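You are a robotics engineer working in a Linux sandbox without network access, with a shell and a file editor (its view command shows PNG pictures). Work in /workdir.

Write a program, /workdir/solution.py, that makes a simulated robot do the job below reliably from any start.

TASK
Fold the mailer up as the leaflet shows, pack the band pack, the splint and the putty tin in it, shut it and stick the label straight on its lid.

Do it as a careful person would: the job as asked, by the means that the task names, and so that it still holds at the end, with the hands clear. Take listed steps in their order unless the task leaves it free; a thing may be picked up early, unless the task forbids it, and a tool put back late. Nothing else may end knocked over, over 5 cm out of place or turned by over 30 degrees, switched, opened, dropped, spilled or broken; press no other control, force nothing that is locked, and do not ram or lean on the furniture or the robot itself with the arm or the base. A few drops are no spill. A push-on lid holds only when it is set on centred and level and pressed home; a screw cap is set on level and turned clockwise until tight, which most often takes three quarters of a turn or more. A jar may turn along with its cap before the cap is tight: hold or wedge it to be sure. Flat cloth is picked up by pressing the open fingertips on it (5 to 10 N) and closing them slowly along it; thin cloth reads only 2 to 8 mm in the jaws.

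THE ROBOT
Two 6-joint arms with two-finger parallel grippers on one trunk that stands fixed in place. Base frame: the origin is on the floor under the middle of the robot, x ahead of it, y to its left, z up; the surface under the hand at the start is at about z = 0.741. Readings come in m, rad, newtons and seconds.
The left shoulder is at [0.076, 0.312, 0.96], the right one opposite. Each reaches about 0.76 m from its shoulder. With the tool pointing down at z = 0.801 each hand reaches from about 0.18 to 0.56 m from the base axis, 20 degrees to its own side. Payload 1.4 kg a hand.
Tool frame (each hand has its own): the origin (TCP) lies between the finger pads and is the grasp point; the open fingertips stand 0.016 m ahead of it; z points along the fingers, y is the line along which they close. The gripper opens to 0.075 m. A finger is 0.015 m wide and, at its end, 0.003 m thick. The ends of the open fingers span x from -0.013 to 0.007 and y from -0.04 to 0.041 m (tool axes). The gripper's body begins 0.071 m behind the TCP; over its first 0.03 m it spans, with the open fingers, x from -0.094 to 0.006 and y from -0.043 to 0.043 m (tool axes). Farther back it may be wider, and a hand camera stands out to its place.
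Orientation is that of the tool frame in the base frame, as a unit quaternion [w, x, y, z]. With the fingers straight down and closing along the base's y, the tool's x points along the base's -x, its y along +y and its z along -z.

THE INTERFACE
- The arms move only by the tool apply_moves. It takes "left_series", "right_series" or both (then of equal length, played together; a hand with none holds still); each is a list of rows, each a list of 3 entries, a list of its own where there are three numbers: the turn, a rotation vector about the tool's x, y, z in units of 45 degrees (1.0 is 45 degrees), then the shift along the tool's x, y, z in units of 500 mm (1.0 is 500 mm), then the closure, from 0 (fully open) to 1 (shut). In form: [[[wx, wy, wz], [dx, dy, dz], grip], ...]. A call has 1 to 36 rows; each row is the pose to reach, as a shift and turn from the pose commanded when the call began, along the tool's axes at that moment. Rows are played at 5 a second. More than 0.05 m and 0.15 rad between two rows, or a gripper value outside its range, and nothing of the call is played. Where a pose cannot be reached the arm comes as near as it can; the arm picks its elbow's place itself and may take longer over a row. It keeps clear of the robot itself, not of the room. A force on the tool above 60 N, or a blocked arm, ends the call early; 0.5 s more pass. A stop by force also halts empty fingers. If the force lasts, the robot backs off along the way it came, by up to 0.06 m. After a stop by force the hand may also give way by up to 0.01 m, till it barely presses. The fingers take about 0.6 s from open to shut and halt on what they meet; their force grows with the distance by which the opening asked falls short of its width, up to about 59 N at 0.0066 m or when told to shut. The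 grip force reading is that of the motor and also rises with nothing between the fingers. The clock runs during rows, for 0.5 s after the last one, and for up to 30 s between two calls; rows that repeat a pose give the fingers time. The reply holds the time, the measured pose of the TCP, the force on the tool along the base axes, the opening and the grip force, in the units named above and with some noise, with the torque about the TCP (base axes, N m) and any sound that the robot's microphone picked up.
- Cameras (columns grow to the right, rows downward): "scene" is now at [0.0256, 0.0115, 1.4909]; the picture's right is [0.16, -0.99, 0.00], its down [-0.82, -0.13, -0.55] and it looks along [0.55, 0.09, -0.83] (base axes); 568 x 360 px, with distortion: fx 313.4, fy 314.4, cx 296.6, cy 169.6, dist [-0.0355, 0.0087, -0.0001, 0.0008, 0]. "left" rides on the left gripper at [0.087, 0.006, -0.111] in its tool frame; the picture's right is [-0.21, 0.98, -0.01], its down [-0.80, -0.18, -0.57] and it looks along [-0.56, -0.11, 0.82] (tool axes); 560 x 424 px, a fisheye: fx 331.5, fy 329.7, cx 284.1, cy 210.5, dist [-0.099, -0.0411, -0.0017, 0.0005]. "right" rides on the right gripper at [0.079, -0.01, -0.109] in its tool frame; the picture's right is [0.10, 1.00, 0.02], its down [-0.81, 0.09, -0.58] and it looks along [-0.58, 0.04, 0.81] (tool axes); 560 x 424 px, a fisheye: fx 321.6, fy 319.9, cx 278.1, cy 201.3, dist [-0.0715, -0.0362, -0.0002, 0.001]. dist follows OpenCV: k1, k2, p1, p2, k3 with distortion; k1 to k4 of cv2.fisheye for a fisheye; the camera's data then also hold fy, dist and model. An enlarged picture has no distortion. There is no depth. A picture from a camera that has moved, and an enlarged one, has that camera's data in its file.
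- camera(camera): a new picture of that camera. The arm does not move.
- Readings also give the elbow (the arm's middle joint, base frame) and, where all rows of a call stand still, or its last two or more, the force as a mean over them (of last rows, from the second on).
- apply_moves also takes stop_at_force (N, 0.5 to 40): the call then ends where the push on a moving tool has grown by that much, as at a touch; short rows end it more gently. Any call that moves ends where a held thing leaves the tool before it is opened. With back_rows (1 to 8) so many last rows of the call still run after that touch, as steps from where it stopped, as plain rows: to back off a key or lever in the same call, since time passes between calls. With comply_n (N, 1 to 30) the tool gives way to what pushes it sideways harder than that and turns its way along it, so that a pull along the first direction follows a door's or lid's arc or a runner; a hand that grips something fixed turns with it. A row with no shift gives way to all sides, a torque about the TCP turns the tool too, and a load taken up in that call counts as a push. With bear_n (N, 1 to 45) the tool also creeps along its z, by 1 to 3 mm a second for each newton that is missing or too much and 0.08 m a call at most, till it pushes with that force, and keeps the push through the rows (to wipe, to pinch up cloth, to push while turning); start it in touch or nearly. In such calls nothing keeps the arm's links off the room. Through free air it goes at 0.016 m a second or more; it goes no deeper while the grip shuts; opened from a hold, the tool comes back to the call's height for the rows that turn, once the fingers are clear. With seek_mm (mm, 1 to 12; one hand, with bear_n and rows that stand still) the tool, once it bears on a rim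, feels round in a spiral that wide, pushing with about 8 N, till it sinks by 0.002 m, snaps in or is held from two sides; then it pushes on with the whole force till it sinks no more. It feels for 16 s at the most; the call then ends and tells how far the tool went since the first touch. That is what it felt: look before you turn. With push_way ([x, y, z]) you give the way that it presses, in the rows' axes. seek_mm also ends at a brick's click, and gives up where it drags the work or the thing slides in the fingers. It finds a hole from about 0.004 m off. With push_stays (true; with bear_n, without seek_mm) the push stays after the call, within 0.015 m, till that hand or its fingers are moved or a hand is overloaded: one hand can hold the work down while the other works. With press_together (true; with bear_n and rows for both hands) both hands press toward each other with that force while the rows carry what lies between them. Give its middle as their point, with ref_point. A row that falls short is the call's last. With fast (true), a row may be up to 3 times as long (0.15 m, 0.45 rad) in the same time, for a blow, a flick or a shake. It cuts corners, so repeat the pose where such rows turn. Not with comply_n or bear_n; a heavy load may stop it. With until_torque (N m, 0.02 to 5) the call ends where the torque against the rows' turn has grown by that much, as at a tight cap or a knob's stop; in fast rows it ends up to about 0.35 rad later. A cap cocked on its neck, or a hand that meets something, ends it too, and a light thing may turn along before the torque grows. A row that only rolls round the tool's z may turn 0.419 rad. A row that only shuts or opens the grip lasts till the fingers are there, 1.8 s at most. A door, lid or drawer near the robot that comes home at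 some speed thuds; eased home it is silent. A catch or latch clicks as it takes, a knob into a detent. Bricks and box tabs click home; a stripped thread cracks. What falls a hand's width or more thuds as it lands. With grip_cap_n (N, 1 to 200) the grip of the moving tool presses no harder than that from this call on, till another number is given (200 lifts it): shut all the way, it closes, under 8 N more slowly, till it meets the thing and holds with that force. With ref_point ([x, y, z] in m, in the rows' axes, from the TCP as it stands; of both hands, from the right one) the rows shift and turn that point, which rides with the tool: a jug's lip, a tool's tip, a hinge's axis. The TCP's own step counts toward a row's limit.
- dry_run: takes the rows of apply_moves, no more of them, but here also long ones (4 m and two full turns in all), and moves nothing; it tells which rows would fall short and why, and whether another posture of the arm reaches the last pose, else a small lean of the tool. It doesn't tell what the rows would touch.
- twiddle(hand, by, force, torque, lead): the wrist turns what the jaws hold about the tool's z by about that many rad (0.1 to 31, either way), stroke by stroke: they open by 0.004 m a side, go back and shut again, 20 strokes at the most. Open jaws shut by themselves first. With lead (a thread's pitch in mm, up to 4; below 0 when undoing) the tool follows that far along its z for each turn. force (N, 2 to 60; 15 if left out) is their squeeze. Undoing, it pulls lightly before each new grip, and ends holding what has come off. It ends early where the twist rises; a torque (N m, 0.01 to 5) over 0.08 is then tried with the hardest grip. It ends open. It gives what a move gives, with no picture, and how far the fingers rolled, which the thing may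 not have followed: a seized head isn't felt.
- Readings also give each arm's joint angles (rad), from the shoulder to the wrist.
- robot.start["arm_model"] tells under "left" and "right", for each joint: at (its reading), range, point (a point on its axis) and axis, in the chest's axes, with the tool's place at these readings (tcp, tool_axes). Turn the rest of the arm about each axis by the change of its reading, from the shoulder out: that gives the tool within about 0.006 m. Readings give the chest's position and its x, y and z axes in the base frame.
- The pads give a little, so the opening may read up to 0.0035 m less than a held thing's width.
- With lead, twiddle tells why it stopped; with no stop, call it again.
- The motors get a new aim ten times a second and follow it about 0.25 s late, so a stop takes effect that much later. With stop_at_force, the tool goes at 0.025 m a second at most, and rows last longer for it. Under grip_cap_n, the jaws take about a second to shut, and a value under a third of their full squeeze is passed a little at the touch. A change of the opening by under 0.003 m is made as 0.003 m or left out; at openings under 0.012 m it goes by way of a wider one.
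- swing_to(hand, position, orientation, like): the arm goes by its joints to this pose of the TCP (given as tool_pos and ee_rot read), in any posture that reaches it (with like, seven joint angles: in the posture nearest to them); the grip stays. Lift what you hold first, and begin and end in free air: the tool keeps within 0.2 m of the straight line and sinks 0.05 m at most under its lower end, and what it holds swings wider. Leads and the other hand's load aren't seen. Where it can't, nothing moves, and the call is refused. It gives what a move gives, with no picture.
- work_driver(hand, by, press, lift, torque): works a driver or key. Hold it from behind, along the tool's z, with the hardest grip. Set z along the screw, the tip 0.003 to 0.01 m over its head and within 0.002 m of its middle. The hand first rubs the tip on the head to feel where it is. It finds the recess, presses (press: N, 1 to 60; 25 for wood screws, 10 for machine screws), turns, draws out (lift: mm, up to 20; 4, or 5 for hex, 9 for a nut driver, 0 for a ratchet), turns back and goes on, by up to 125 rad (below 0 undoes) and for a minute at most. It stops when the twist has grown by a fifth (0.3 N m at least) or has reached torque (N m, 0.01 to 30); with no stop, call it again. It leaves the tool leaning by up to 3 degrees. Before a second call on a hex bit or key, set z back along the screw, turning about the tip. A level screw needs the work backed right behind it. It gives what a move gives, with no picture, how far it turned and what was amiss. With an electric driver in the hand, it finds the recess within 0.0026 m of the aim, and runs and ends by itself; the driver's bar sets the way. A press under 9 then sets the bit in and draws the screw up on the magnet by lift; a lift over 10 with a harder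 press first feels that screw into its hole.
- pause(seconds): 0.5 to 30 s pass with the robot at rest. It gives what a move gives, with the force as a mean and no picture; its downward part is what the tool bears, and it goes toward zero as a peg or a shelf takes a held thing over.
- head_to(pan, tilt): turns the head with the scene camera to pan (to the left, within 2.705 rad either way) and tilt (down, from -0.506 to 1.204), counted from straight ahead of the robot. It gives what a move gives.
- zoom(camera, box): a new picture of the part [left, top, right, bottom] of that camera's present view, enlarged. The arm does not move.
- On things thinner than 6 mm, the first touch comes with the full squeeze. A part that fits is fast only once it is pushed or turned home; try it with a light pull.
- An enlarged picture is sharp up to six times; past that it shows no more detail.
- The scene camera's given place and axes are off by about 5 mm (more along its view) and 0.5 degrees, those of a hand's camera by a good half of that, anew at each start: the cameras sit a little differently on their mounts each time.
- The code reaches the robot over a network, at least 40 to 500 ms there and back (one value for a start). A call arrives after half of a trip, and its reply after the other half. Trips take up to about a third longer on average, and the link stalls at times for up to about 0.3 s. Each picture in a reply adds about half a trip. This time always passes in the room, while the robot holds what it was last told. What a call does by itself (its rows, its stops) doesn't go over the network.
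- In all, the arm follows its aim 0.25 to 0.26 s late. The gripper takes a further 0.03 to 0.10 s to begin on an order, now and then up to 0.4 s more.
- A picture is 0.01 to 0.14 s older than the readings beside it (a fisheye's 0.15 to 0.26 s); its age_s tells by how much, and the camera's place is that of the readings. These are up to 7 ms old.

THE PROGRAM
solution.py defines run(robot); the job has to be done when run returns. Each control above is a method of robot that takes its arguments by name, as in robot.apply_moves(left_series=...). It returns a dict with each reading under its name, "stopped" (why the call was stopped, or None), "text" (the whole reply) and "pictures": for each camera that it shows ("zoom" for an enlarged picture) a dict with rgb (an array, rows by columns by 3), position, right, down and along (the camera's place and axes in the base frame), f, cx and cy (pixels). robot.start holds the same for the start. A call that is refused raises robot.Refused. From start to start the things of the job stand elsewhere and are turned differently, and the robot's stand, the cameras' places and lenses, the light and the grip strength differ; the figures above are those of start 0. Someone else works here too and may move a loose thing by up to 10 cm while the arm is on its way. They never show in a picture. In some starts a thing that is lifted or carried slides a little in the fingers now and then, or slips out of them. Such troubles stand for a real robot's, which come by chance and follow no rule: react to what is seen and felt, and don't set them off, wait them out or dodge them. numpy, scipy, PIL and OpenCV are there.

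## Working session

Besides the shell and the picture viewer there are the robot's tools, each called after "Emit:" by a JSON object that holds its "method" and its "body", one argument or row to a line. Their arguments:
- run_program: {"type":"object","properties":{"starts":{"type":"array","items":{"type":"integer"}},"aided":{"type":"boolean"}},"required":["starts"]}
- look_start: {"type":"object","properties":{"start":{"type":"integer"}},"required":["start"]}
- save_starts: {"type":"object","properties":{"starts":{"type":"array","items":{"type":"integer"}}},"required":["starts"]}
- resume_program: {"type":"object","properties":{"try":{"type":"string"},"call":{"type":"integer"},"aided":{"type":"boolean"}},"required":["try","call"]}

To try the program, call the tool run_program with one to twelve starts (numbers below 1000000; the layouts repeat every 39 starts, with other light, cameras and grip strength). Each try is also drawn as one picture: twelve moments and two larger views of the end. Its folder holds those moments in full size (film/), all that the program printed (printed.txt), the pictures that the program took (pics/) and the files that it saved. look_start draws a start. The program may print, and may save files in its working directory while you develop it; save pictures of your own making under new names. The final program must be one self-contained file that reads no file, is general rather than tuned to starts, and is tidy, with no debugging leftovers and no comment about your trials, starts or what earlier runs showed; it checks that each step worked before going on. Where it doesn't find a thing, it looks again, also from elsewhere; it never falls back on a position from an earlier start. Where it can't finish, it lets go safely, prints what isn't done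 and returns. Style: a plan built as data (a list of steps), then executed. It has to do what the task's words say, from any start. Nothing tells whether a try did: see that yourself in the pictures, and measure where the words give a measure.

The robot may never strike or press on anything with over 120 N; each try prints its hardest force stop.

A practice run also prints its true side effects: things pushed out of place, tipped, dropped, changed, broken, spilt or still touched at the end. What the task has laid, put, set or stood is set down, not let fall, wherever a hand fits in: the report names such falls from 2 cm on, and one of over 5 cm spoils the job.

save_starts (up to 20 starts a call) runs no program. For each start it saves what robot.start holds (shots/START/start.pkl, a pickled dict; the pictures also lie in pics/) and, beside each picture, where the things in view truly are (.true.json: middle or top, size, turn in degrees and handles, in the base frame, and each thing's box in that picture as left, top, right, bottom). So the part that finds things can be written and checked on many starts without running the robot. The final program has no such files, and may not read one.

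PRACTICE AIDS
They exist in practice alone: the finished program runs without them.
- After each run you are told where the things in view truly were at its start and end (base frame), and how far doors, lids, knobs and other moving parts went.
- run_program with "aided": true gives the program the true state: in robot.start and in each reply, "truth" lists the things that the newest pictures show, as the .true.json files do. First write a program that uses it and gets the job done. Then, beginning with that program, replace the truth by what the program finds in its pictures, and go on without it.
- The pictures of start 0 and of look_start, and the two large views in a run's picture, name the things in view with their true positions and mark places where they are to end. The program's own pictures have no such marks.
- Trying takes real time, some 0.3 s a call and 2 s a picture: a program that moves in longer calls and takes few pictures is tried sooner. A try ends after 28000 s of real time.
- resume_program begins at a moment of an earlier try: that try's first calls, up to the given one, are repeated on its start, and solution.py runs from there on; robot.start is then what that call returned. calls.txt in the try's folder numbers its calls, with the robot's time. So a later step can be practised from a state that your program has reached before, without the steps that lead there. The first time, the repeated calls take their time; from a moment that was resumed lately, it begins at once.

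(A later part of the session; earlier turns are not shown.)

```bash
cd /workdir && cat src/work.py src/fold.py
```

```text
# ---------------------------------------------------------------- working on the mailer

BRACE = np.array([0.45, 0.45, 0])
PARKED = {hand: pose(axes(-EZ, -EX), (0.27, -0.45 * SIDE[hand], 1.0)) for hand in HANDS}


def box_points(T, size, step=0.02):
    """Points on the sides and top of a box that stands on the origin of T."""
    grid = np.stack(np.meshgrid(*[np.linspace(-0.5, 0.5, 2 + int(s / step)) for s in size]), -1).reshape(-1, 3)
    grid = grid[(np.abs(grid).max(1) == 0.5) & (grid[:, 2] > -0.5)]
    return apply(T, (grid + [0, 0, 0.5]) * size)


@dataclass
class Stroke:
    """Stops with the tool poses chosen for them."""

    hand: str
    stops: list
    poses: np.ndarray

    def __getitem__(self, part):
        return Stroke(self.hand, self.stops[part], self.poses[part])


class Bench:
    """The robot together with what is known of the things on the table."""

    def __init__(self, rig):
        self.rig, self.arms = rig, rig.arms
        self.mailer = None
        self.angles = {name: 0.0 for name in PANELS}
        self.things = {}
        self.holds = {}
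        self.random = np.random.default_rng(0)

    def room(self, hand, angles=None, without=(), other=None):
        """The room for a hand, with the other arm where it is, or at the given poses and closure."""
        points = [apply(self.mailer, raised_points({**self.angles, **(angles or {})}, without))]
        points += [cloud for name, cloud in self.things.items() if name not in without]
        arm = self.arms[OTHER[hand]]
        return Room(hand, self.mailer[2, 3], np.vstack(points),
                    whole_arm(arm.hand, *(other or ([arm.at, arm.aim], arm.closure))))

    def plan(self, hand, *choices, alone=True):
        """The best of several lists of stops, as a stroke. Alone: the other arm will be out of the way."""
        found, trouble = [], None
        for stops in choices:
            other = (PARKED[OTHER[hand]], 1.0) if alone else None
            try:
                found.append((*plan_stroke(self.mailer, stops, (self.room(hand, stop.angles, stop.without, other)
                                                                for stop in stops)), stops))
            except Trouble as error:
                trouble = error
        if not found:
            raise trouble
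        poses, _, stops = min(found, key=lambda entry: entry[1])
        return Stroke(hand, stops, poses)

    def travel(self, hand, goal, closure=1.0):
        """Takes a hand through free air to a pose."""
        self.let_go(hand)
        arm = self.arms[hand]
        joints = self.room(hand).route(arm.aim, goal, min(closure, arm.closure), self.random)
        if not self.rig.follow(hand, joints, closure):
            raise Trouble(f"the {hand} hand was stopped on its way")

    def begin(self, stroke):
        """Travels to a stroke's first stop and gives the rest of it."""
        self.travel(stroke.hand, stroke.poses[0], stroke.stops[0].closure)
        return stroke[1:]

    def pushed(self, stroke, extra=0.0):
        return [pushing(stroke.hand, T, self.mailer[:3, :3] @ (stop.force + extra * unit(stop.force)))
                for stop, T in zip(stroke.stops, stroke.poses)]

    def play(self, stroke, extra=0.0, **options):
        """Plays a stroke; a hand that holds the mailer braces against its push."""
        paths = {stroke.hand: [(T, stop.closure) for stop, T in zip(stroke.stops, self.pushed(stroke, extra))]}
        for hand, (T, force) in self.holds.items():
            paths[hand] = [pushing(hand, T, force - self.mailer[:3, :3] @ (BRACE * stop.force)) for stop in stroke.stops]
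        if not self.rig.move(paths, [stop.speed for stop in stroke.stops], **options):
            raise Trouble(f"the {stroke.hand} hand was stopped in its stroke")

    def short_of(self, stroke):
        return apply(stroke.poses[-1], TIP) - apply(self.arms[stroke.hand].at, TIP)

    def settle(self, stroke, most=4.0, repeats=3):
        """At a stroke's last stop, pushes harder or softer (by so many newtons at most) till the tips are there."""
        force, extra = self.mailer[:3, :3] @ stroke.stops[-1].force, 0.0
        for _ in range(repeats):
            lag = self.short_of(stroke) @ unit(force)
            if abs(lag) > MM:
                extra = np.clip(extra + 220 * lag, -np.linalg.norm(force), most)
                self.play(stroke[-1:], extra)

    def tip(self, hand):
        """Where the fingertips are in the mailer's frame, in mm."""
        return apply(inverse(self.mailer) @ self.arms[hand].at, TIP) / MM

    def hold(self, spots, *strokes, press=22):
        """Pins the mailer down at one of the spots with the shut tips of the hand that these strokes leave free."""
        hand, stops = OTHER[strokes[0].hand], [stop for stroke in strokes for stop in stroke.stops]
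        poses = np.vstack([[*stroke.poses, *self.pushed(stroke)] for stroke in strokes])
        room = self.room(hand, other=(poses, min(stop.closure for stop in stops)))
        room.points = np.vstack([room.points] + [apply(self.mailer, raised_points({**self.angles, **stop.angles}))
                                                 for stop in stops])
        room.points = room.points[np.unique((room.points / 0.01).round(), axis=0, return_index=True)[1]]
        like = near(2, (-0.4 * SIDE[hand], 0.2, -1), 60)
        stop = either([touch((*spot, 3), EZ, like, force=-press * EZ) for spot in spots])
        T = plan_stroke(self.mailer, [stop], [room])[0][0]
        self.travel(hand, pose(None, 0.02 * EZ) @ T)
        force = stop.force * min(1, 0.165 / gap(T, pushing(hand, T, stop.force))[0])
        for share in (1, 0.8, 0.6):
            if self.rig.move({hand: [T, pushing(hand, T, -5 * EZ), pushing(hand, T, force * share)]}, [0.07, 0.1, 0.17]):
                self.holds[hand] = T, force * share
                return
        raise Trouble(f"the {hand} hand cannot hold the mailer down")

    def let_go(self, hand):
        if self.holds.pop(hand, None):
            T = self.arms[hand].at
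            self.rig.move({hand: [T, pose(None, 0.025 * EZ) @ T]}, 0.2)

    def step_back(self):
        """Takes both hands out of the head camera's way."""
        for hand in sorted(HANDS, key=lambda hand: hand in self.holds):
            if gap(self.arms[hand].aim, PARKED[hand])[0] > 0.01:
                self.travel(hand, PARKED[hand])


def on_panel(name, x, y, angles, off=0, **more):
    """A stop with the fingertips on a panel's outside, at a place of the flat blank (mm), or so far off it."""
    place = folded(angles)[name]
    return touch(apply(place, np.array([x, y, -off]) * MM) / MM, -place[:3, 2], angles=angles, **more)


FINGER_EDGES = np.array([(x, side * (2.5 + 0.37 * back), 16 - back) for back in range(0, 50, 4)
                         for x in (7, -9 - 1.27 * back) for side in (-1, 1)]) * MM


def behind(name, x, y, angles, like, off=0, **more):
    """A stop with shut fingers laid on a panel's outside, their tips over a place of the flat blank (mm)."""
    place, outline = folded(angles)[name], PANELS[name][3]
    costs = like(TURNS)
    turns = place[:3, :3].T @ TURNS[np.isfinite(costs)]
    flat = pose(turns, np.array([x, y, 0]) * MM - turns @ TIP)
    points = apply(flat, FINGER_EDGES)
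    over = np.all((points[..., :2] > outline.min(0)[:2]) & (points[..., :2] < outline.max(0)[:2]), -1)
    depth = np.where(over, points[..., 2], 0).max(1)
    flat[:, 2, 3] -= depth + off * MM
    return Stop(place @ flat, costs[np.isfinite(costs)] + ((points[..., 2].max(1) + depth) / 0.03) ** 2, angles, **more)


def astride(name, x, y, angles, bends, ways, **more):
    """A stop with a finger on each face of a panel and the tips at a place of the flat blank (mm).

    bends: what the panel's own crease may be; ways: where the tool may point, in degrees from the blank's x.
    """
    ways = np.asarray(ways, float) * DEG
    turns = np.array([axes(z, s * np.cross(EZ, z)) for s in (1, -1) for z in rot(np.outer(ways, EZ)) @ EX])
    flat = pose(turns, np.array([x, y, 1.5]) * MM - turns @ TIP)
    poses = np.vstack([folded({**angles, name: bend})[name] @ flat for bend in bends])
    costs = np.repeat(((np.array(bends) - np.mean(bends)) / 40) ** 2, len(flat))
    return Stop(poses, costs, angles, grasps=np.tile(1e3 * np.concatenate([ways, ways + 10]), len(bends)),
                **{"without": (name,), **more})


# ---------------------------------------------------------------- strokes that fold

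FLAPS = tuple(PANELS)[1:]
SCOOP = closure_for(36)


def prising(hinge, out, radius, top, push):
    """Stops that raise a flat flap: a finger lands beside its edge, pushes on it and takes it up by friction."""
    hinge, crease = np.array([*hinge, 0.0]), np.cross(out, EZ)
    tilts = np.tile(np.arange(-42, 43, 7), 2)
    # The pad stands almost upright, and its lower corner leads: else it is a ramp that rides over the card.
    turns = (rot(np.outer(np.sign(tilts), EZ) * -6 * DEG) @ rot(-crease * 6 * DEG) @ rot(np.outer(tilts, out) * DEG)
             @ np.repeat([axes(-EZ, crease), axes(-EZ, -crease)], len(tilts) // 2, 0))

    def stop(angle, reach, push=0.0, up=0.0, height=0.0, speed=0.08):
        return touch(hinge + rot(crease * angle * DEG) @ out * reach + EZ * height, EZ, lambda _: (tilts / 40) ** 2,
                     out, turns, closure=0, force=up * EZ - push * rot(crease * 0.8 * angle * DEG) @ out,
                     without=FLAPS, speed=speed, grasps=1e3 * np.arange(len(turns)))

    return ([stop(0, radius + 8, height=18), stop(0, radius + 8), stop(0, radius + 8, 0, -4),
             stop(0, radius + 1, 7.5, -4.5, speed=0.035), stop(0, radius + 1, push, -2, speed=0.04),
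             stop(0, radius + 1, push, 0, speed=0.02)]
            + [stop(a, radius + 1, push, min(2, a / 4), speed=0.01 + a / 2000) for a in np.linspace(0, top, 6)[1:]]
            + [stop(top - 8, radius + 2, speed=0.15), stop(top - 15, radius + 18)])


def crease_push(panel, angles, radius, length=200):
    """About the force that holds a panel at its angle, at a distance (mm) from a crease of some length."""
    return folded(angles)[panel][:3, 2] * (0.45 + 0.006 * angles[panel]) * length / radius


def shovel_turns(way, spread=(-20, -10, 0, 10, 20), slopes=(27, 33)):
    """Orientations in which the lower finger is a flat wedge that points along a level way."""
    return np.array([axes(heading * math.cos(slope * DEG) - EZ * math.sin(slope * DEG), side * np.cross(heading, EZ))
                     for heading in rot(np.outer(spread, EZ) * DEG) @ unit(way) for slope in slopes for side in (1, -1)])


def eased(stops):
    """The same stops backwards, with the push fading out."""
    return [replace(stop, force=np.array(stop.force) * share)
            for stop, share in zip(stops[::-1], np.linspace(0.7, 0, len(stops)))]


def back_lifting(hand):
    """Stops that slide the lower of the open fingers under a wing, up to its crease, and lift lid and back wall."""
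    s = SIDE[hand]
    more = dict(closure=0, without=("lid", f"{hand} wing"))
    entry = [touch((s * x, 192, z), EZ, near(2, (-s, 0, 0), 50), -EZ, shovel_turns((-s, 0.2, 0)),
                   force=-s * push * EX, speed=0.05, **more)
             for x, z, push in ((162, 22, 0), (158, 1, 0), (120, 1, 0), (101, 1, 1.5))]

    def stop(angle, x=98):
        angles = {"back": angle, "lid": 5 + angle / 20}
        place, across = folded(angles)["lid"], rot(EX * min(angle, 100) * DEG) @ EZ
        return touch(apply(place, np.array([s * x, 192, 0]) * MM) / MM, -place[:3, 2],
                     both(near(2, (-s, 0.1, -0.4), 36), near(1, across, 50, True)), -across,
                     angles=angles, force=crease_push("back", angles, 130), **more)

    lift = [stop(angle) for angle in (10, 22, 36, 52, 70, 88, 102, 118)]
    return entry + lift + eased([stop(52, 170)] + lift[3:-1])


def back_pressing(x, now, over):
    """Stops that bend the standing back wall far over with shut fingers, so that it springs back upright."""
    def stop(angle, off=0):
        angles = {"back": angle, "lid": 2}
        return behind("lid", x, 134, angles, near(2, (-np.sign(x), 0, -1), 75), off, speed=0.05,
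                      force=crease_push("back", angles, 72) * np.clip((angle - now) / 50, 0, 1))

    way = [stop(now, 25)] + [stop(angle) for angle in np.linspace(now, over, 6)]
    return way + eased([stop(88, 25)] + [stop(angle) for angle in np.linspace(88, over, 5)[:-1]])


def tipping(hand, angles):
    """Stops that push the standing lid back, so that the mailer's front comes off the table."""
    place = folded(angles)["lid"]
    like = near(2, (-0.5 * SIDE[hand], 1, -0.6), 45)
    return [touch(apply(place, np.array([SIDE[hand] * 10, 228, off]) * MM) / MM, place[:3, 2], like, speed=0.04,
                  without=FLAPS) for off in (30, -52, 30)]


def front_turning(x, now, over):
    """Stops that put a finger behind the front wall, or under it if it lies flat, and bend it far over."""
    more = dict(closure=SCOOP, without=("front",), speed=0.05)

    def like(lean, spread):
        upright = rot(EX * lean * DEG)
        return both(near(1, upright @ EY, spread, True), near(2, upright @ (-0.5 * np.sign(x), 0, -1), 40))

    def stop(angle, off=0):
        place = folded({"front": angle})["front"]
        return touch(apply(place, np.array([x, -108, -off]) * MM) / MM, -place[:3, 2], like(48 - angle / 5, 25), -EY,
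                     angles={"front": angle},
                     force=crease_push("front", {"front": angle}, 46) * np.clip((angle - now) / 50, 0, 1), **more)

    if now < 40:
        entry = [touch((x, y, z), EZ, like(46, 14), -EY, **more) for y, z in ((-146, 22), (-140, 2), (-106, 2))]
    else:
        entry = [stop(now, off) for off in (20, 12, 6)]
    way = [stop(angle) for angle in np.linspace(max(now, 30), over, 7)]
    return entry + way + eased([stop(88, 20)] + [stop(angle) for angle in np.linspace(88, over, 5)[:-1]])


def ear_turning(ear, angles, over):
    """Stops that swing an ear far into the box with shut fingers."""
    hand, wall, _ = ear.split()
    now = angles[ear]

    def stop(angle, off=0):
        then = {**angles, ear: angle}
        return behind(ear, SIDE[hand] * 141, 98 if wall == "back" else -98, then, near(2, (-SIDE[hand], 0.2, -1.2), 60),
                      off, force=crease_push(ear, then, 41, 57) * np.clip((angle - now) / 50, 0, 1), speed=0.05)

    way = [stop(now, 16)] + [stop(angle) for angle in np.linspace(now, over, 7)]
    return way + eased([stop(75, 20)] + [stop(angle) for angle in np.linspace(75, over, 5)[:-1]])


def side_angles(hand, outer, rolled):
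    return {f"{hand} outer": outer, f"{hand} top": rolled / 2, f"{hand} inner": rolled / 2}


def side_lifting(hand, y):
    """Stops that slip a finger under the raised end of a side wall and stand the wall up."""
    s, inner = SIDE[hand], f"{hand} inner"
    more = dict(closure=SCOOP, without=(inner,), speed=0.06)

    def like(lean, spread):
        upright = rot(s * EY * lean * DEG)
        return both(near(1, upright @ EX, spread, True), near(2, -upright @ EZ, 40))

    def stop(outer, rolled, off=0):
        angles = side_angles(hand, outer, rolled)
        place = folded(angles)[inner]
        return touch(apply(place, np.array([s * 214, y, -off]) * MM) / MM, -place[:3, 2], like(55 - outer / 4, 25),
                     s * EX, angles=angles, force=place[:3, 2] * (0.6 + rolled / 90), **more)

    entry = [touch((s * x, y, z), EZ, like(52, 14), s * EX, **more) for x, z in ((250, 24), (244, 1), (216, 1))]
    way = [stop(*pair) for pair in ((8, 20), (28, 22), (50, 26), (70, 32), (88, 45), (90, 80))]
    return entry + way + eased([stop(42, 32, 22), stop(46, 34), stop(60, 40), stop(74, 46), stop(88, 55)])


def side_rolling(hand, y, angles):
    """Stops that roll the inner wall over with one finger, the other outside the outer wall, and nip them together."""
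    s, inner = SIDE[hand], f"{hand} inner"
    now = angles[f"{hand} outer"], angles[f"{hand} top"] + angles[inner]

    def stop(outer, rolled, off=0):
        then = side_angles(hand, outer, rolled)
        place = folded(then)[inner]
        point = apply(place, np.array([s * 214, y, -off]) * MM) / MM
        upright = rot(s * EY * np.interp(outer + rolled, (60, 170), (50, 0)) * DEG)
        like = both(near(1, upright @ EX, np.interp(rolled, (60, 110), (28, 11)), True), near(2, -upright @ EZ, 40))
        opening = np.interp(rolled, (90, 110), (62, 106 - s * point[0] + (180 - rolled) / 12))
        push = place[:3, 2] * np.clip((outer + rolled - sum(now)) / 40, 0, 2.2) * ((1, 1, 1) if rolled < 100 else EZ)
        return touch(point, -place[:3, 2], like, -s * EX, angles=then, force=push, closure=closure_for(opening),
                     without=(*then, f"{hand} front ear", f"{hand} back ear"), speed=0.04)

    way = np.linspace(now, (90, max(70, now[1] + 15)), 4)
    return [stop(*now, 20)] + [stop(*pair) for pair in way] + [stop(90, rolled) for rolled in (95, 115, 135, 155, 176)]


# ---------------------------------------------------------------- steps that fold

def prise(bench, hand, hinge, out, radius, top, spots, attempt):
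    stroke = bench.plan(hand, prising(hinge, out, radius, top, min(11 + 1.5 * attempt, 15)))
    bench.hold(spots, stroke, press=25)
    for _ in range(2):
        bench.play(bench.begin(stroke)[:-2])
        caught = np.linalg.norm(bench.short_of(stroke[:-2])) < 0.018
        if caught:
            bench.rig.wait(3)
        bench.play(stroke[-2:])
        if caught:
            return


def bend_over(bench, stroke, dwell=8):
    """Plays a stroke, staying a while before its last five stops, so that the crease takes the bend."""
    bench.play(stroke[:-5])
    bench.settle(stroke[:-5])
    bench.rig.wait(dwell)
    bench.play(stroke[-5:])
    bench.angles.update(stroke.stops[-1].angles)


def raise_back(bench, attempt):
    hand, angles = "left", bench.angles
    s = SIDE[hand]
    if angles["back"] > 40:
        stroke = bench.plan(hand, *(back_pressing(s * x, angles["back"], 149) for x in (10, 40)))
        bench.hold([(-s * 120, -15), (-s * 135, -15)], stroke)
        bend_over(bench, bench.begin(stroke))
    elif angles[f"{hand} wing"] > 8:
        stroke = bench.plan(hand, back_lifting(hand))
        bench.hold([(-s * 20, -20), (-s * 45, -28)], stroke, press=25)
        bend_over(bench, bench.begin(stroke), 5)
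    else:
        prise(bench, hand, (s * 92.2, 192), s * EX, 53.5, 38, [(-s * 45, 195), (-s * 45, 175)], attempt)


def raise_front(bench, attempt):
    hand, now = "left", bench.angles["front"]
    s = SIDE[hand]
    stroke = bench.plan(hand, front_turning(s * 32, now, 149))
    spots = [(-s * x, 22) for x in (20, 40, 60, 75)]
    if now < 10:
        tip = bench.begin(bench.plan(OTHER[hand], tipping(OTHER[hand], bench.angles)))
        bench.play(tip[:1])
        bench.play(bench.begin(stroke)[:2])
        bench.play(tip[1:])
        bench.hold(spots, stroke)
        bend_over(bench, stroke[3:])
    else:
        bench.hold(spots, stroke)
        bend_over(bench, bench.begin(stroke))


def fold_ear(bench, attempt, ear):
    hand = ear.split()[0]
    stroke = bench.plan(hand, ear_turning(ear, bench.angles, 142))
    bench.hold([(-SIDE[hand] * x, 0) for x in (30, 55, 75)], stroke, press=14)
    bend_over(bench, bench.begin(stroke), 5)


def roll_side(bench, attempt, hand):
    s, angles = SIDE[hand], bench.angles
    spots = [(-s * x, 0) for x in (25, 50)]
    if angles[f"{hand} outer"] > 25:
        stroke = bench.plan(hand, *(side_rolling(hand, y, angles) for y in (-20, 0, 20)))
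        bench.hold(spots, stroke, press=18)
        bench.play(bench.begin(stroke))
        bench.rig.grip(hand, 1, grip_cap_n=15)
        bench.rig.wait(2)
        bench.rig.grip(hand, closure_for(24), grip_cap_n=200)
        bench.angles.update(side_angles(hand, 90, 180))
        bench.rig.move({hand: [pose(None, 0.07 * EZ) @ bench.arms[hand].aim]})
    elif angles[f"{hand} top"] + angles[f"{hand} inner"] > 8:
        stroke = bench.plan(hand, *(side_lifting(hand, y) for y in (-15, 15)))
        bench.hold(spots, stroke, press=18)
        bend_over(bench, bench.begin(stroke), 5)
    else:
        prise(bench, hand, (s * 170, 0), s * EX, 63.7, 52, spots, attempt)
```

```bash
cd /workdir && cat exp/dev.py exp/e19.py; cat b.sh f.sh l.sh; ls exp tools; cat tools/fake.py
```

```text
# ---- development helpers
import time
np.set_printoptions(formatter={'float':lambda v:'%.0f'%v},linewidth=200)
_LOG=open('log.txt','w')
def log(*a):
    print(*a,file=_LOG);_LOG.flush()
TRUE_NAMES={'front wall':'front','back wall':'back','lid':'lid','tuck flap':'tuck'};SHORT={'front':'F','back':'B','lid':'lid','tuck':'tuck'}
for _s in HANDS:
    for _n,_m,_k in (('front ear','front ear','fe'),('back ear','back ear','be'),('outer wall','outer','o'),('wall top','top','t'),('inner wall','inner','i'),('lid wing','wing','w')):
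        TRUE_NAMES[f'{_s} {_n}']=f'{_s} {_m}';SHORT[f'{_s} {_m}']=_s[0].upper()+_k
TRUTH={};TRUE_ANGLES={}
def take_truth(r):
    for t in r.get('truth',[]):
        TRUTH[t['name']]=t
        if 'now' in t and t['name'][7:] in TRUE_NAMES: TRUE_ANGLES[TRUE_NAMES[t['name'][7:]]]=t['now']
KNOWN=('stops so far','stopped in','time_s','left_','right_','chest','head pan','left joints','right joints')
_note=Rig.note
def _noted(self,r):
    take_truth(r);e=' ; '.join(l for l in r['text'].split('\n') if l and not l.startswith(KNOWN))
    if e or r['stopped']: log('   >>',f"[{r['time_s']:.0f}s]",r['stopped'] or '',e[:260])
    return _note(self,r)
Rig.note=_noted
def tstr(r):
    if 'mailer' not in TRUTH: return ''
    t=TRUTH['mailer'];fresh={TRUE_NAMES.get(u['name'][7:]) for u in r.get('truth',[])}
    return f"M{[int(round(v*1000)) for v in t['centre']]} {t['yaw']:.0f} t{t['tilt']} | "+' '.join(sorted(f"{SHORT[n]}{'=' if n in fresh else '~'}{a:.0f}" for n,a in TRUE_ANGLES.items() if abs(a)>2.5))
def true_mailer():
    m=TRUTH['mailer'];z=m['centre'][2]-0.0015
    P,Q=[np.zeros(2)],[m['centre'][:2]];F=folded(TRUE_ANGLES)
    return level(*m['centre'][:2],(m['centre'][2]+sum(m['foot_top_z']))/3-0.0015,m['yaw']*DEG)
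def sync(b):
    b.mailer=true_mailer();b.angles.update(TRUE_ANGLES)
    for n in ('band pack','splint','putty tin'):
        if n in TRUTH: t=TRUTH[n];b.things[n]=box_points(level(*t['centre'][:2],t['foot_top_z'][0],t['yaw']*DEG),t['size'])
    if 'label' in TRUTH and 'feeder' not in b.things:
        t=TRUTH['label'];b.things['feeder']=box_points(level(*t['centre'][:2],b.mailer[2,3],t['yaw']*DEG)@pose(None,[0,0.025,0]),(0.12,0.145,0.078))
def state(b,tag,*hands):
    rig=b.rig;s=f"[{rig.reply['time_s']:.0f}s] {tag}: ";Mi=inverse(b.mailer)
    for h in hands:
        a=rig.arms[h];A=Mi@a.at;C=Mi@a.aim
        s+=f"{h[0]} tip{apply(A,TIP)*1000} F{Mi[:3,:3]@a.force} o{a.opening*1000:.0f} "
    log(s,tstr(rig.reply))
def show(b,poses):
    Mi=inverse(b.mailer)
    log('   plan',' '.join('z%s x%s'%tuple(''.join('%+d'%round(v*9) for v in (Mi@T)[:3,k]) for k in (2,0))+';' for T in poses))
def stored_bench(robot,st=None):
    take_truth(robot.start)
    if st is None:
        c=TRUTH['mailer']['centre'];st=min({0:(.407,-.007),12:(.45,.119),25:(.447,.078)}.items(),key=lambda kv:math.hypot(kv[1][0]-c[0],kv[1][1]-c[1]))[0]
    if 'left' not in robot.start['pictures'] or 'scene' not in robot.start['pictures']:
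        r=robot.pause(seconds=0.5)
        for h in ('left','right','scene'): p=robot.camera(camera=h);take_truth(p);r['pictures'].update(p['pictures'])
        robot.start=r
    rig=Rig(robot)
    for h in HANDS:
        e,m=STORED[f'{st} {h}'];rig.arms[h].errors=np.array(e);rig.arms[h].mount=np.array(m)
        u,_,v=np.linalg.svd(rig.arms[h].mount[:3,:3]);rig.arms[h].mount[:3,:3]=u@v
    rig.sc=View(robot.start['pictures']['scene'])
    b=Bench(rig);sync(b);return b
def shot(b,p=(0,0,30),w=110):
    rig=b.rig;u=rig.sc.project(apply(b.mailer,np.array(p)*MM));u=np.clip(u,[w+1,w*.63+1],[567-w,359-w*.63])
    r=rig.robot.zoom(camera='scene',box=[int(u[0]-w),int(u[1]-w*.63),int(u[0]+w),int(u[1]+w*.63)]);take_truth(r);return r
FAKE=False
def peek(b,h,p,w=50):
    if FAKE: return
    a=b.arms[h];v=View(b.rig.robot.start['pictures'][h]);u=v.project(apply(b.mailer,np.array(p)*MM),a.at@a.camera_mount())
    u=np.clip(u,[w+1,w*.63+1],[559-w,423-w*.63])
    take_truth(b.rig.robot.zoom(camera=h,box=[int(u[0]-w),int(u[1]-w*.63),int(u[0]+w),int(u[1]+w*.63)]))

_hold=Bench.hold
def _held(self,spots,*a,**k):
    _hold(self,spots,*a,**k);h=OTHER[a[0].hand];A=self.arms[h]
    state(self,f"held z{(inverse(self.mailer)@A.at)[:3,2]*9}",h)
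Bench.hold=_held
_play=Bench.play
VERB=[0];SHOTS=[0]
def _played(self,st,*a,**k):
    n=len(st.stops);step=VERB[0] or n
    for i in range(0,n,step):
        p=st[i:i+step];_play(self,p,*a,**k)
        if SHOTS[0] and not a: self.rig.reply['truth']=shot(self).get('truth',[])
        state(self,f"  {i+len(p.stops)}/{n} lag{self.mailer[:3,:3].T@self.short_of(p)*1000}"+(' x%.1f'%a[0] if a else ''),st.hand)
Bench.play=_played
_plan=Bench.plan
def _planned(self,*a,**k):
    t=time.process_time();s=_plan(self,*a,**k);show(self,s.poses[::2]);return s
Bench.plan=_planned
def look(b,tag='',**fake):
    b.step_back();log(f'LOOK {tag} [{b.rig.reply["time_s"]:.0f}s]',tstr(shot(b,(0,20,40),125)))
    if FAKE: b.angles.update({k.replace('_',' '):v for k,v in fake.items()})
    else: sync(b)
def run(robot):
    b=stored_bench(robot);A=b.angles
    for f in (dict(left_wing=15),dict(back=62),dict(back=88)):
        if A['back']<80: raise_back(b,0);look(b,'back',**f)
    if A['front']<80: raise_front(b,0);look(b,'front',front=88)
    for e in ('left back ear','left front ear','right back ear','right front ear'):
        if A[e]<60: fold_ear(b,0,e);look(b,e,**{e:80})
    if not FAKE: return
    for h in HANDS:
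        for f in (side_angles(h,0,15),side_angles(h,47,35),side_angles(h,90,180)):
            roll_side(b,0,h);look(b,h,**f)
cd /workdir; cat src/core.py src/blank.py src/motion.py src/work.py src/fold.py exp/stored.py exp/dev.py exp/$1.py > solution.py; python3 -m py_compile solution.py
cd /workdir; sh b.sh $1 && N=9000 python3 tools/fake.py ${2:-12} 2>&1 | grep -E "plan|Trouble|Error|cpu|, in " | cut -c1-330
cd /workdir; d=$(ls -d runs/* | tail -1); cut -c1-${W:-220} $d/log.txt | tail -n ${N:-200}; python3 tools/mont.py tmp/m.jpg ${1:-3} ${2:-1} $(ls $d/pics/*zoom.png | tail -n ${3:-12}) 2>/dev/null
exp:
dev.py
e1.py
e10.py
e11.py
e12.py
e13.py
e14.py
e15.py
e16.py
e17.py
e18.py
e19.py
e2.py
e20.py
e3.py
e4.py
e5.py
e6.py
e7.py
e8.py
e9.py
stored.py

tools:
cal1.py
cal2.py
cal3.py
cal4.py
diag.py
dry.py
fake.py
geo.py
kin0.py
lag.py
lay.py
mont.py
peeks.py
rect0.py
sil.py
top.py
v1.py
"""kinematic stand-in for the robot: catches code errors and planning failures offline"""
import sys,pickle,os,time,numpy as np
os.chdir('/workdir/tmp');sys.path.insert(0,'/workdir')
import solution as S
class Fake:
    class Refused(Exception): pass
    def __init__(s,st):
        s.start=pickle.load(open(f'../shots/{st}/start.pkl','rb'));import json
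        T={}
        for c in ['scene','right','left']:
            for t in json.load(open(f'../shots/{st}/pics/000_{c}.true.json'))['things']: T[t['name']]=t
        s.start['truth']=list(T.values());s.T={h:S.read_pose(s.start,h) for h in S.HANDS};s.t=0;s.g={h:0 for h in S.HANDS}
    def reply(s):
        r=dict(s.start);r.update(text='',stopped=None,time_s=s.t,truth=[])
        for h in S.HANDS: r[h+'_tool_pos']=s.T[h][:3,3].tolist();r[h+'_ee_rot']=S.quaternion(s.T[h]);r[h+'_opening']=0.075*(1-s.g[h])
        return r
    def apply_moves(s,**k):
        for h in S.HANDS:
            if h+'_series' in k:
                A=s.T[h];rows=k[h+'_series'];assert len(rows)<=36
                for w,d,g in rows:
                    B=A@S.pose(S.rot(np.array(w)*45*S.DEG),np.array(d)*0.5);a,b=S.gap(s.T[h],B);assert a<=0.05 and b<=0.15,(a,b);s.T[h]=B;s.g[h]=g
        s.t+=len(rows)*0.2+0.5;return s.reply()
    def pause(s,seconds): s.t+=seconds;return s.reply()
    def zoom(s,**k): return s.reply()
    def camera(s,**k): return s.reply()
S.FAKE=True
S.Bench.short_of=lambda b,s:np.zeros(3)
_lg=S.Bench.let_go
def lg(b,h):
    if h in b.holds: b.rig.move({h:[b.holds[h][0]]},0.2)
    _lg(b,h)
S.Bench.let_go=lg
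t=time.time()
try: S.run(Fake(int(sys.argv[1])))
finally: print(open('log.txt').read()[-int(os.environ.get('N',3000)):],'cpu',time.time()-t)
```

View /workdir/start0/pics/000_scene.png

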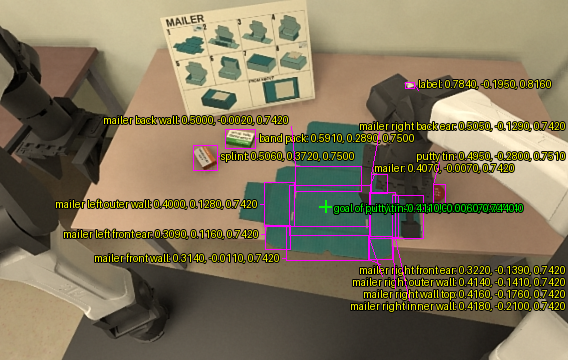

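```bash
cd /workdir && cat > tools/dryan.py <<'EOF'
import sys,pickle,re,numpy as np
sys.path.insert(0,'/workdir')
import solution as S
D=pickle.load(open('runs/044_start12/dry.pkl','rb'))
import collections
print(collections.Counter(re.sub(r'[\d\.]+','#',re.search(r'\(.*',d[4],re.S).group(0))[:100] if '(' in d[4] else d[4][:50] for d in D).most_common(8))
R=[]
for h,M,F,cl,txt in D:
    m=re.search(r'row (\d+): the arm would meet the other arm',txt)
    o=S.OTHER[h]
    room=S.Room(h,0,np.zeros((0,3)),S.whole_arm(o,F,cl[o]))
    g=room.from_other(np.array(M),cl[h])*1000
    if m:
        k=int(m.group(1))-1
        R.append((g[max(k-1,0)],g[k],k))
R=np.array(R);print(len(R));print(np.percentile(R[:,1],[0,5,25,50,75,90,95,99,100]).round())
print(D[0][4][:400])
EOF
python3 tools/dryan.py; cat exp/e20.py
```

```text
[('(row #: the arm would meet the other arm; short by # m and # rad; another posture of the arm reaches', 139), ('every row is in reach', 74), ('(row #: the arm would meet the other arm; short by # m and # rad; no clear posture reaches the last ', 36), ("(row #: the arm would meet the robot's body; short by # m and # rad; another posture of the arm reac", 8), ('(row #: joint # at its end (# is at the shoulder); short by # m and # rad; another posture of the ar', 2), ("(row #: the arm would meet the robot's body; short by # m and # rad; no clear posture reaches the la", 1)]
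176
[-56 -49 -37 -23 -4 6 13 22 26]
left hand would fall short: row 35, 36 (row 35: the arm would meet the other arm; short by 0.007 m and 0.0 rad; another posture of the arm reaches the last pose)
def run(robot):
    import pickle,re
    rng=np.random.default_rng(int(robot.start['left_tool_pos'][0]*1e4));S={h:read_pose(robot.start,h) for h in HANDS};out=[]
    ok=TURNS[TURNS[:,2,2]<-0.3]
    while len(out)<260:
        p=np.array([rng.uniform(.3,.55),rng.uniform(-.1,.1),rng.uniform(.68,.9)]);m=HANDS[rng.integers(2)];f=OTHER[m]
        F=pose(ok[rng.integers(len(ok))],p)
        if solve_arm(f,F)[1]<.1 or F[1,2]*SIDE[f]<-.4: continue
        d=unit(rng.normal(0,1,3)*[1,.6,.5]+[0,-SIDE[m],.2]);M=pose(ok[rng.integers(len(ok))],p+rng.normal(0,.05,3)+np.outer(np.arange(.5,-.1,-.005),d))
        g=Room(m,0,np.zeros((0,3)),whole_arm(f,F,1)).from_other(M,1);k=np.argmax(g<.07)
        if k==0 or k+36>len(M) or solve_arm(m,M[k:k+36])[1].min()<.1 or M[0,1,2]*SIDE[m]<-.4: continue
        M=M[k:k+36]
        if min(apply(M,[-.044,0,-.166])[:,0].min(),apply(F,[-.044,0,-.166])[0])<.24: continue
        c={h:float(rng.integers(2)) for h in HANDS}
        def rows(h,Ts): return [[(rotvec(T[:3,:3])/(45*DEG)).tolist(),(T[:3,3]/.5).tolist(),c[h]] for T in inverse(S[h])@Ts]
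        try: r=robot.dry_run(**{m+'_series':rows(m,M),f+'_series':rows(f,np.array([F]*36))})
        except robot.Refused as e: log(e);continue
        out.append((m,M,F,c,r['text']))
    pickle.dump(out,open('dry.pkl','wb'))
    for o in out[:4]: log(o[-1][:600])
```

```bash
cd /workdir && cat > tools/dryan2.py <<'EOF'
import sys,pickle,re,numpy as np
sys.path.insert(0,'/workdir')
import solution as S
D=pickle.load(open('runs/044_start12/dry.pkl','rb'))
names=['wrist','wrist2','knuckle','f1','f2','f3','crook','elbow','upper','motor','cam','cb1','cb2']+[n+s for s in '-+' for n in ('r15','r72','fin','tip')]
for h,M,F,cl,txt in D:
    m=re.search(r'row (\d+): the arm would meet the other arm',txt)
    if not m: continue
    k=int(m.group(1))-1;o=S.OTHER[h]
    a,ra=S.whole_arm(h,M[k],cl[h]);b,rb=S.whole_arm(o,F,cl[o])
    d=np.linalg.norm(a[:,None]-b,axis=2)-ra[:,None]-rb
    if d.min()>-0.004:
        idx=np.argsort(d.ravel())[:3]
        print(k,cl,' '.join(f"{names[i//len(b)]}/{names[i%len(b)]}:{d.ravel()[i]*1000:.0f}" for i in idx))
EOF
python3 tools/dryan2.py | sed "s/'left': //;s/'right': //"
```

```text
10 {0.0, 0.0} r72-/wrist2:2 fin-/r15+:33 r72-/r15+:34
11 {1.0, 1.0} r72-/wrist2:19 motor/wrist2:44 r72+/wrist2:55
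27 {1.0, 1.0} wrist2/f1:-3 r72+/r15+:-2 r15+/r72+:1
18 {1.0, 0.0} r72+/knuckle:5 r72+/wrist2:12 r72-/knuckle:18
24 {0.0, 1.0} tip-/wrist2:-3 tip+/wrist2:-3 fin+/wrist2:4
27 {1.0, 0.0} knuckle/wrist2:4 wrist2/r15-:15 f1/wrist2:17
12 {1.0, 1.0} fin+/wrist2:16 fin-/wrist2:16 r72-/wrist2:17
14 {1.0, 1.0} knuckle/wrist2:15 wrist/wrist2:15 wrist2/wrist2:44
13 {0.0, 1.0} wrist2/knuckle:9 cam/f1:29 cam/knuckle:33
12 {0.0, 1.0} cam/wrist2:11 r15-/r72-:36 cb1/wrist2:48
14 {1.0, 0.0} cam/wrist2:5 cb1/wrist2:46 cam/wrist:54
13 {0.0, 1.0} wrist2/wrist2:3 r72+/r72+:8 r72+/motor:9
12 {1.0, 1.0} r72+/wrist2:21 r72-/wrist2:52 r15+/wrist2:62
17 {1.0, 1.0} knuckle/wrist2:5 f1/wrist2:19 wrist/r72-:27
12 {0.0, 1.0} r72-/wrist2:-0 motor/wrist2:43 r72-/wrist:44
21 {0.0, 1.0} knuckle/cam:-1 wrist2/r15+:2 wrist2/fin-:2
15 {1.0, 1.0} knuckle/wrist2:3 cam/r15+:17 wrist/wrist2:26
17 {0.0, 1.0} r72+/wrist2:-1 r15+/r15+:4 motor/wrist2:16
15 {0.0, 1.0} knuckle/wrist2:10 wrist2/wrist2:23 cam/wrist:28
15 {0.0, 0.0} cam/wrist2:-1 cb1/wrist2:42 cam/wrist:48
21 {1.0, 1.0} f2/wrist2:-1 f1/wrist2:11 knuckle/r72-:16
11 {1.0, 0.0} knuckle/r72-:14 knuckle/r15-:33 wrist/fin+:37
15 {1.0, 1.0} knuckle/r72-:15 wrist2/r72-:19 f1/wrist2:28
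18 {1.0, 1.0} tip+/r72+:11 tip-/r72+:11 fin-/r72+:14
21 {0.0, 0.0} wrist2/r72+:-0 f1/wrist2:8 knuckle/wrist2:15
15 {0.0, 0.0} r72+/wrist2:1 r72-/r72-:22 r72+/r72-:45
11 {1.0, 1.0} r72+/wrist2:13 r72-/wrist2:40 motor/wrist2:58
19 {0.0, 0.0} r72+/tip+:-3 wrist2/cam:-2 wrist2/r15+:1
28 {1.0, 1.0} cb1/wrist2:1 cb2/wrist2:2 r15+/r72+:4
12 {0.0, 0.0} wrist2/wrist2:10 wrist2/wrist:49 wrist/wrist2:52
17 {0.0, 1.0} r72+/wrist2:-2 r72+/wrist:24 r72-/wrist2:33
13 {0.0, 1.0} cam/wrist2:6 cam/knuckle:28 cb1/wrist2:32
14 {1.0, 1.0} wrist/r15+:4 wrist2/r15+:11 r72-/tip-:14
13 {1.0, 0.0} wrist2/cam:3 wrist2/cb1:46 wrist/cam:51
23 {1.0, 1.0} cam/wrist:2 cam/knuckle:8 cam/wrist2:13
11 {0.0, 0.0} wrist2/fin-:-4 wrist2/r15-:3 wrist2/tip-:12
16 {1.0, 0.0} wrist/wrist2:4 f1/knuckle:18 knuckle/wrist2:23
12 {1.0, 1.0} wrist2/r72-:19 r72+/fin+:32 r72+/fin-:32
9 {1.0, 1.0} wrist2/r15-:26 wrist2/fin-:34 wrist2/fin+:34
14 {0.0, 0.0} wrist2/knuckle:9 r72+/wrist:29 wrist2/f1:31
15 {0.0, 1.0} wrist2/cam:11 r72-/r15-:26 r72-/fin-:33
20 {1.0, 1.0} motor/wrist2:1 r15-/wrist2:1 wrist/wrist2:12
13 {0.0, 0.0} tip+/r72+:3 r15+/wrist2:8 fin+/r72+:13
13 {1.0, 1.0} wrist2/r15-:24 wrist2/r72-:32 r72-/r15-:43
```

```bash
cd /workdir && cat > tools/dryan3.py <<'EOF'
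import sys,pickle,re,numpy as np
sys.path.insert(0,'/workdir')
import solution as S
from scipy.optimize import least_squares
D=pickle.load(open('runs/044_start12/dry.pkl','rb'))
rows=[]
for h,M,F,cl,txt in D:
    m=re.search(r'row (\d+): the arm would meet the other arm',txt);o=S.OTHER[h]
    if m:
        k=int(m.group(1))-1;rows.append((h,M[k],F,cl,1))
        if k: rows.append((h,M[k-1],F,cl,0))
    elif 'every row' in txt:
        for k in (15,22,28,35): rows.append((h,M[k],F,cl,0))
def frames(h,T):
    q=S.solve_arm(h,T)[0];_,p,l=S.forward(h,q);return p,l
P=[[],[]];L=[[],[]];TT=[[],[]];C=[[],[]]
for h,M,F,cl,y in rows:
    for i,(hh,T) in enumerate(((h,M),(S.OTHER[h],F))):
        p,l=frames(hh,T);P[i].append(p);L[i].append(l);TT[i].append(T);C[i].append(cl[hh])
P,L,TT,C=map(np.array,(P,L,TT,C));Y=np.array([r[4] for r in rows])
def balls(x,i):
    p,l,T=P[i]*1000,L[i],TT[i];sh,el,kn,wr=(p[:,j] for j in (1,2,3,4))
    fw=S.unit(wr-kn);up=-l[:,4]
    crook=el+55*S.unit(np.cross(kn-el,l[:,2]))
    cs=[wr+x[0]*up,wr+x[1]*up+x[2]*fw,kn+x[3]*l[:,3],kn-x[3]*l[:,3],kn+x[12]*up+x[13]*fw]+[kn+(crook-kn)*s for s in (.25,.5,.75,1)]+[el]
    rs=[x[4],x[5],x[6],x[6],x[14],x[7],x[7],45,50,58]
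    half=(1-C[i])*37.5;z=0*half
    g=[(z-44,z,z-115,x[8]),(z+86,z,z-122,x[9]),(z+50,z,z-122,12),(z+15,z,z-122,12)]
    for s in (-1,1):
        g+=[(z+xx,s*np.maximum(20,half+x[15]),z-70,x[10]) for xx in (-15,-72)]+[(z-20,s*half,z-32,x[11]),(z-3,s*half,z+2,14)]
    for a,b,c,r in g: cs.append(np.einsum('nij,nj->ni',T[:,:3,:3],np.stack([a,b,c],1))+T[:,:3,3]*1000);rs.append(r)
    return np.stack(cs,1),np.array(rs)
def gaps(x):
    (a,ra),(b,rb)=balls(x,0),balls(x,1)
    return (np.linalg.norm(a[:,:,None]-b[:,None],axis=3)-ra[:,None]-rb).min((1,2))
x0=np.array([0,60,0,0,40,50,48,42,40,20,33,28,30,20,30,10.])
def res(x):
    g=gaps(x);return np.r_[np.where(Y==1,np.maximum(g,0)*4,np.minimum(g,0)),(x-x0)*.1]
r=least_squares(res,x0,loss='soft_l1',f_scale=10);print(r.x.round());g=gaps(r.x)
print(np.percentile(g[Y==1],[0,5,25,50,75,90,95,99,100]).round());print(np.percentile(g[Y==0],[0,5,25,50,75]).round())
EOF
python3 tools/dryan3.py
```

```text
[11 75 6 22 45 37 42 24 -58 12 17 -14 23 22 21 5]
[-32 -24 -16 -9 -1 6 14 23 29]
[-28 -18 -9 2 17]
```

```bash
cd /workdir && cat > tools/dryan4.py <<'EOF'
exec(open('tools/dryan3.py').read().split('def balls')[0])
def base(i):
    p,l,T=P[i]*1000,L[i],TT[i];sh,el,kn,wr=(p[:,j] for j in (1,2,3,4))
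    crook=el+55*S.unit(np.cross(kn-el,l[:,2]))
    cs=[wr,kn]+[kn+(crook-kn)*s for s in (.25,.5,.75,1)]+[el];rs=[35,40,30,30,35,45,55]
    half=(1-C[i])*37.5;z=0*half
    g=[(z-44,z,z-115,34),(z+86,z,z-122,14),(z+50,z,z-122,10),(z+15,z,z-122,10)]
    for s in (-1,1):
        g+=[(z+xx,s*np.maximum(20,half+6),z-70,24) for xx in (-15,-72)]+[(z-20,s*half,z-32,20),(z-3,s*half,z+2,12)]
    for a,b,c,r in g: cs.append(np.einsum('nij,nj->ni',T[:,:3,:3],np.stack([a,b,c],1))+T[:,:3,3]*1000);rs.append(r)
    f4=np.stack([S.unit(wr-kn),l[:,3],-l[:,4]],2);f5=np.stack([l[:,5],np.cross(-l[:,4],l[:,5]),-l[:,4]],2)
    return np.stack(cs,1),np.array(rs),wr,f4,f5
B=[base(0),base(1)]
g0=(np.linalg.norm(B[0][0][:,:,None]-B[1][0][:,None],axis=3)-B[0][1][:,None]-B[1][1]).min((1,2))
def gaps(x,links):
    x=x.reshape(-1,4);ex=[np.stack([b[2]+b[3+k]@v[:3] for v,k in zip(x,links)],1) for b in B];g=g0
    for i in (0,1):
        o=np.concatenate([B[1-i][0],ex[1-i]],1);ro=np.r_[B[1-i][1],x[:,3]]
        g=np.minimum(g,(np.linalg.norm(ex[i][:,:,None]-o[:,None],axis=3)-x[:,3,None]-ro).min((1,2)))
    return g
rng=np.random.default_rng(0)
for links in ([0],[1],[0,1]):
    best=[]
    for t in range(25):
        x0=np.array([[*rng.normal(0,45,3),40] for _ in links]).ravel()
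        r=least_squares(lambda x:(lambda g:np.where(Y==1,np.maximum(g,0)*2,np.minimum(g,0)))(gaps(x,links)),x0,loss='soft_l1',f_scale=10);best.append((r.cost,r.x))
    c,x=min(best,key=lambda e:e[0]);g=gaps(x,links);print(links,round(c),x.round(),np.percentile(g[Y==1],[0,25,50,75,95,100]).round(),np.percentile(g[Y==0],[0,5,25]).round())
EOF
python3 tools/dryan4.py
```

```text
[0] 28296 [2 2 74 38] [-43 -22 -12 -5 14 31] [-41 -28 -16]
[1] 28293 [1 2 74 38] [-43 -22 -12 -5 14 31] [-41 -28 -16]
[0, 1] 26987 [-53 4 16 54 5 6 71 35] [-43 -22 -12 -2 10 22] [-41 -28 -16]
```

```bash
cd /workdir && python3 - <<'EOF'
import re
s=open('src/motion.py').read()
s=s.replace("centres = [wrist, wrist - 0.045 * lines[..., 4, :], knuckle]","centres = [wrist - 0.01 * lines[..., 4, :], wrist - 0.07 * lines[..., 4, :], knuckle]")
s=s.replace("np.array([40, 45, 48, 42, 42, 45, 50, 58, 52])","np.array([44, 46, 54, 40, 40, 45, 50, 58, 52])")
open('src/motion.py','w').write(s)
EOF
sh b.sh e19; python3 tools/dryan.py | tail -3 | head -2;python3 tools/dryan2.py | sed "s/'left': //;s/'right': //" | head -30; cat runs/043_start12/calls.txt | tail -22
```

```text
176
[-56 -49 -37 -27 -19 -11 -1 7 9]
11 {1.0, 1.0} r72-/wrist2:-3 motor/wrist2:23 r72+/wrist2:31
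18 {1.0, 0.0} r72+/knuckle:-1 r72-/knuckle:12 r72+/wrist2:14
12 {1.0, 1.0} r72-/wrist2:0 r72+/wrist2:2 tip-/knuckle:13
11 {1.0, 0.0} knuckle/r72-:8 knuckle/r15-:27 f1/wrist2:34
15 {1.0, 1.0} knuckle/r72-:9 wrist2/r72-:12 f1/wrist2:26
18 {1.0, 1.0} wrist2/f1:1 wrist2/knuckle:5 r72-/knuckle:9
14 {1.0, 1.0} wrist/r15+:1 r72-/tip+:14 r72-/tip-:14
23 {1.0, 1.0} cam/wrist:-1 cam/knuckle:2 cb1/knuckle:10
12 {1.0, 1.0} wrist2/r72-:1 r72+/fin+:32 r72+/fin-:32
9 {1.0, 1.0} wrist2/r15-:7 wrist2/fin-:13 wrist2/fin+:13
13 {1.0, 1.0} wrist2/r15-:4 wrist2/r72-:6 wrist2/motor:27
20 72.1 s apply_moves
21 77.3 s apply_moves
22 77.5 s zoom
23 82.2 s apply_moves
24 84.6 s apply_moves
25 89.6 s apply_moves
26 94.5 s apply_moves
27 95.7 s apply_moves
28 96.7 s apply_moves
29 97.6 s apply_moves
30 106.4 s pause
31 110.6 s apply_moves
32 114.1 s apply_moves
33 115.9 s apply_moves
34 119.8 s apply_moves
35 120.1 s zoom
36 125.1 s apply_moves
37 128.1 s apply_moves
38 132.3 s apply_moves
39 134.5 s apply_moves
40 137.5 s apply_moves
41 139.4 s apply_moves
```

```bash
cd /workdir && python3 - <<'EOF'
s=open('src/fold.py').read()
a=s.index('def tipping(');b=s.index('def front_turning(')
s=s[:a]+s[b:]
s=s.replace('def prising(hinge, out, radius, top, push):','def prising(hinge, out, radius, top, push, lift):')
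s=s.replace('crease * 0.8 * angle','crease * 0.7 * angle')
s=s.replace('min(2, a / 4)','lift * min(1, a / 12)')
a=s.index('def prise(');b=s.index('    bench.hold(spots, stroke, press=25)\n    for _ in')
s=s[:a]+'''def prise(bench, hand, hinge, out, radius, top, lift, spots, attempt):
    stroke = bench.plan(hand, prising(hinge, out, radius, top, min(6 + 2 * lift + 1.5 * attempt, 16), lift))
'''+s[b:]
s=s.replace('s * EX, 53.5, 38, [','s * EX, 53.5, 38, 2.7, [').replace('63.7, 52, spots','63.7, 52, 2.4, spots')
a=s.index('def raise_front(');b=s.index('def fold_ear(')
s=s[:a]+'''def raise_front(bench, attempt):
    hand, now = "left", bench.angles["front"]
    s = SIDE[hand]
    if now > 8:
        stroke = bench.plan(hand, front_turning(s * 32, now, 149))
        bench.hold([(-s * x, 22) for x in (20, 40, 60, 75)] + [(-s * 125, 0)], stroke)
        bend_over(bench, bench.begin(stroke))
    else:
        prise(bench, hand, (s * 26, -61.5), -EY, 63, 36, 3.8, [(-s * x, 25) for x in (0, 20, 40, 60)], attempt)


'''+s[b:]
open('src/fold.py','w').write(s)
EOF
cat > exp/e19.py <<'EOF'
def run(robot):
    b=stored_bench(robot);A=b.angles
    for f in (dict(left_wing=15),dict(back=62),dict(back=88)):
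        if A['back']<80: raise_back(b,0);look(b,'back',**f)
    VERB[0]=2
    for f in (dict(front=15),dict(front=88)):
        if A['front']<80: raise_front(b,0);look(b,'front',**f)
    VERB[0]=0
    for e in ('left back ear','left front ear','right back ear','right front ear'):
        if A[e]<60 and A['front']>70: fold_ear(b,0,e);look(b,e,**{e:80})
    if not FAKE: return
    for h in HANDS:
        for f in (side_angles(h,0,15),side_angles(h,47,35),side_angles(h,90,180)):
            roll_side(b,0,h);look(b,h,**f)
EOF
sh f.sh e19 | tail -22
```

```text
   plan z+0+4-8 x+1-8-4; z+0+4-8 x+1-8-4; z+0+4-8 x+1-8-4; z+0+4-8 x+1-8-4; z+0+4-8 x+1-8-4; z+0+4-8 x+1-8-4; z+0+4-8 x+1-8-4;
   plan z+7+4-4 x+5-8+0; z+6+4-5 x+5-8+0; z+7+4-4 x+4-8-2; z+8+2-4 x-1-7-6; z+8+0-4 x-3-4-7; z+8+0-4 x-4+0-8; z+8+0-4 x-4+0-8; z+8+0-4 x-4-2-8; z+8+2-4 x-3-3-8;
   plan z+8+2-4 x+3-8+2; z+8+0-4 x+1-9+2; z+6-2-6 x-1-9+2; z+6-2-6 x-1-9+2; z+6-2-6 x-1-9+2; z+5+0-7 x+0-9+0;
   plan z-1+1-9 x-9-1+1; z-1+1-9 x-9-1+1; z-1+1-9 x-9-1+1; z-1+1-9 x-9-1+1; z-1+1-9 x-9-1+1; z-1+1-9 x-9-1+1; z-1+1-9 x-9-1+1;
 cpu 1.9517884254455566
  File "/workdir/tools/fake.py", line 35, in <module>
  File "/workdir/solution.py", line 1201, in run
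  File "/workdir/solution.py", line 1074, in raise_front
  File "/workdir/solution.py", line 1031, in prise
  File "/workdir/solution.py", line 1175, in _held
  File "/workdir/solution.py", line 816, in hold
    T = plan_stroke(self.mailer, [stop], [room])[0][0]
  File "/workdir/solution.py", line 550, in plan_stroke
    raise Trouble(f"the {room.hand} hand has {lack} at stop {len(trail)} of its stroke")
solution.Trouble: the right hand has no room at stop 0 of its stroke
```

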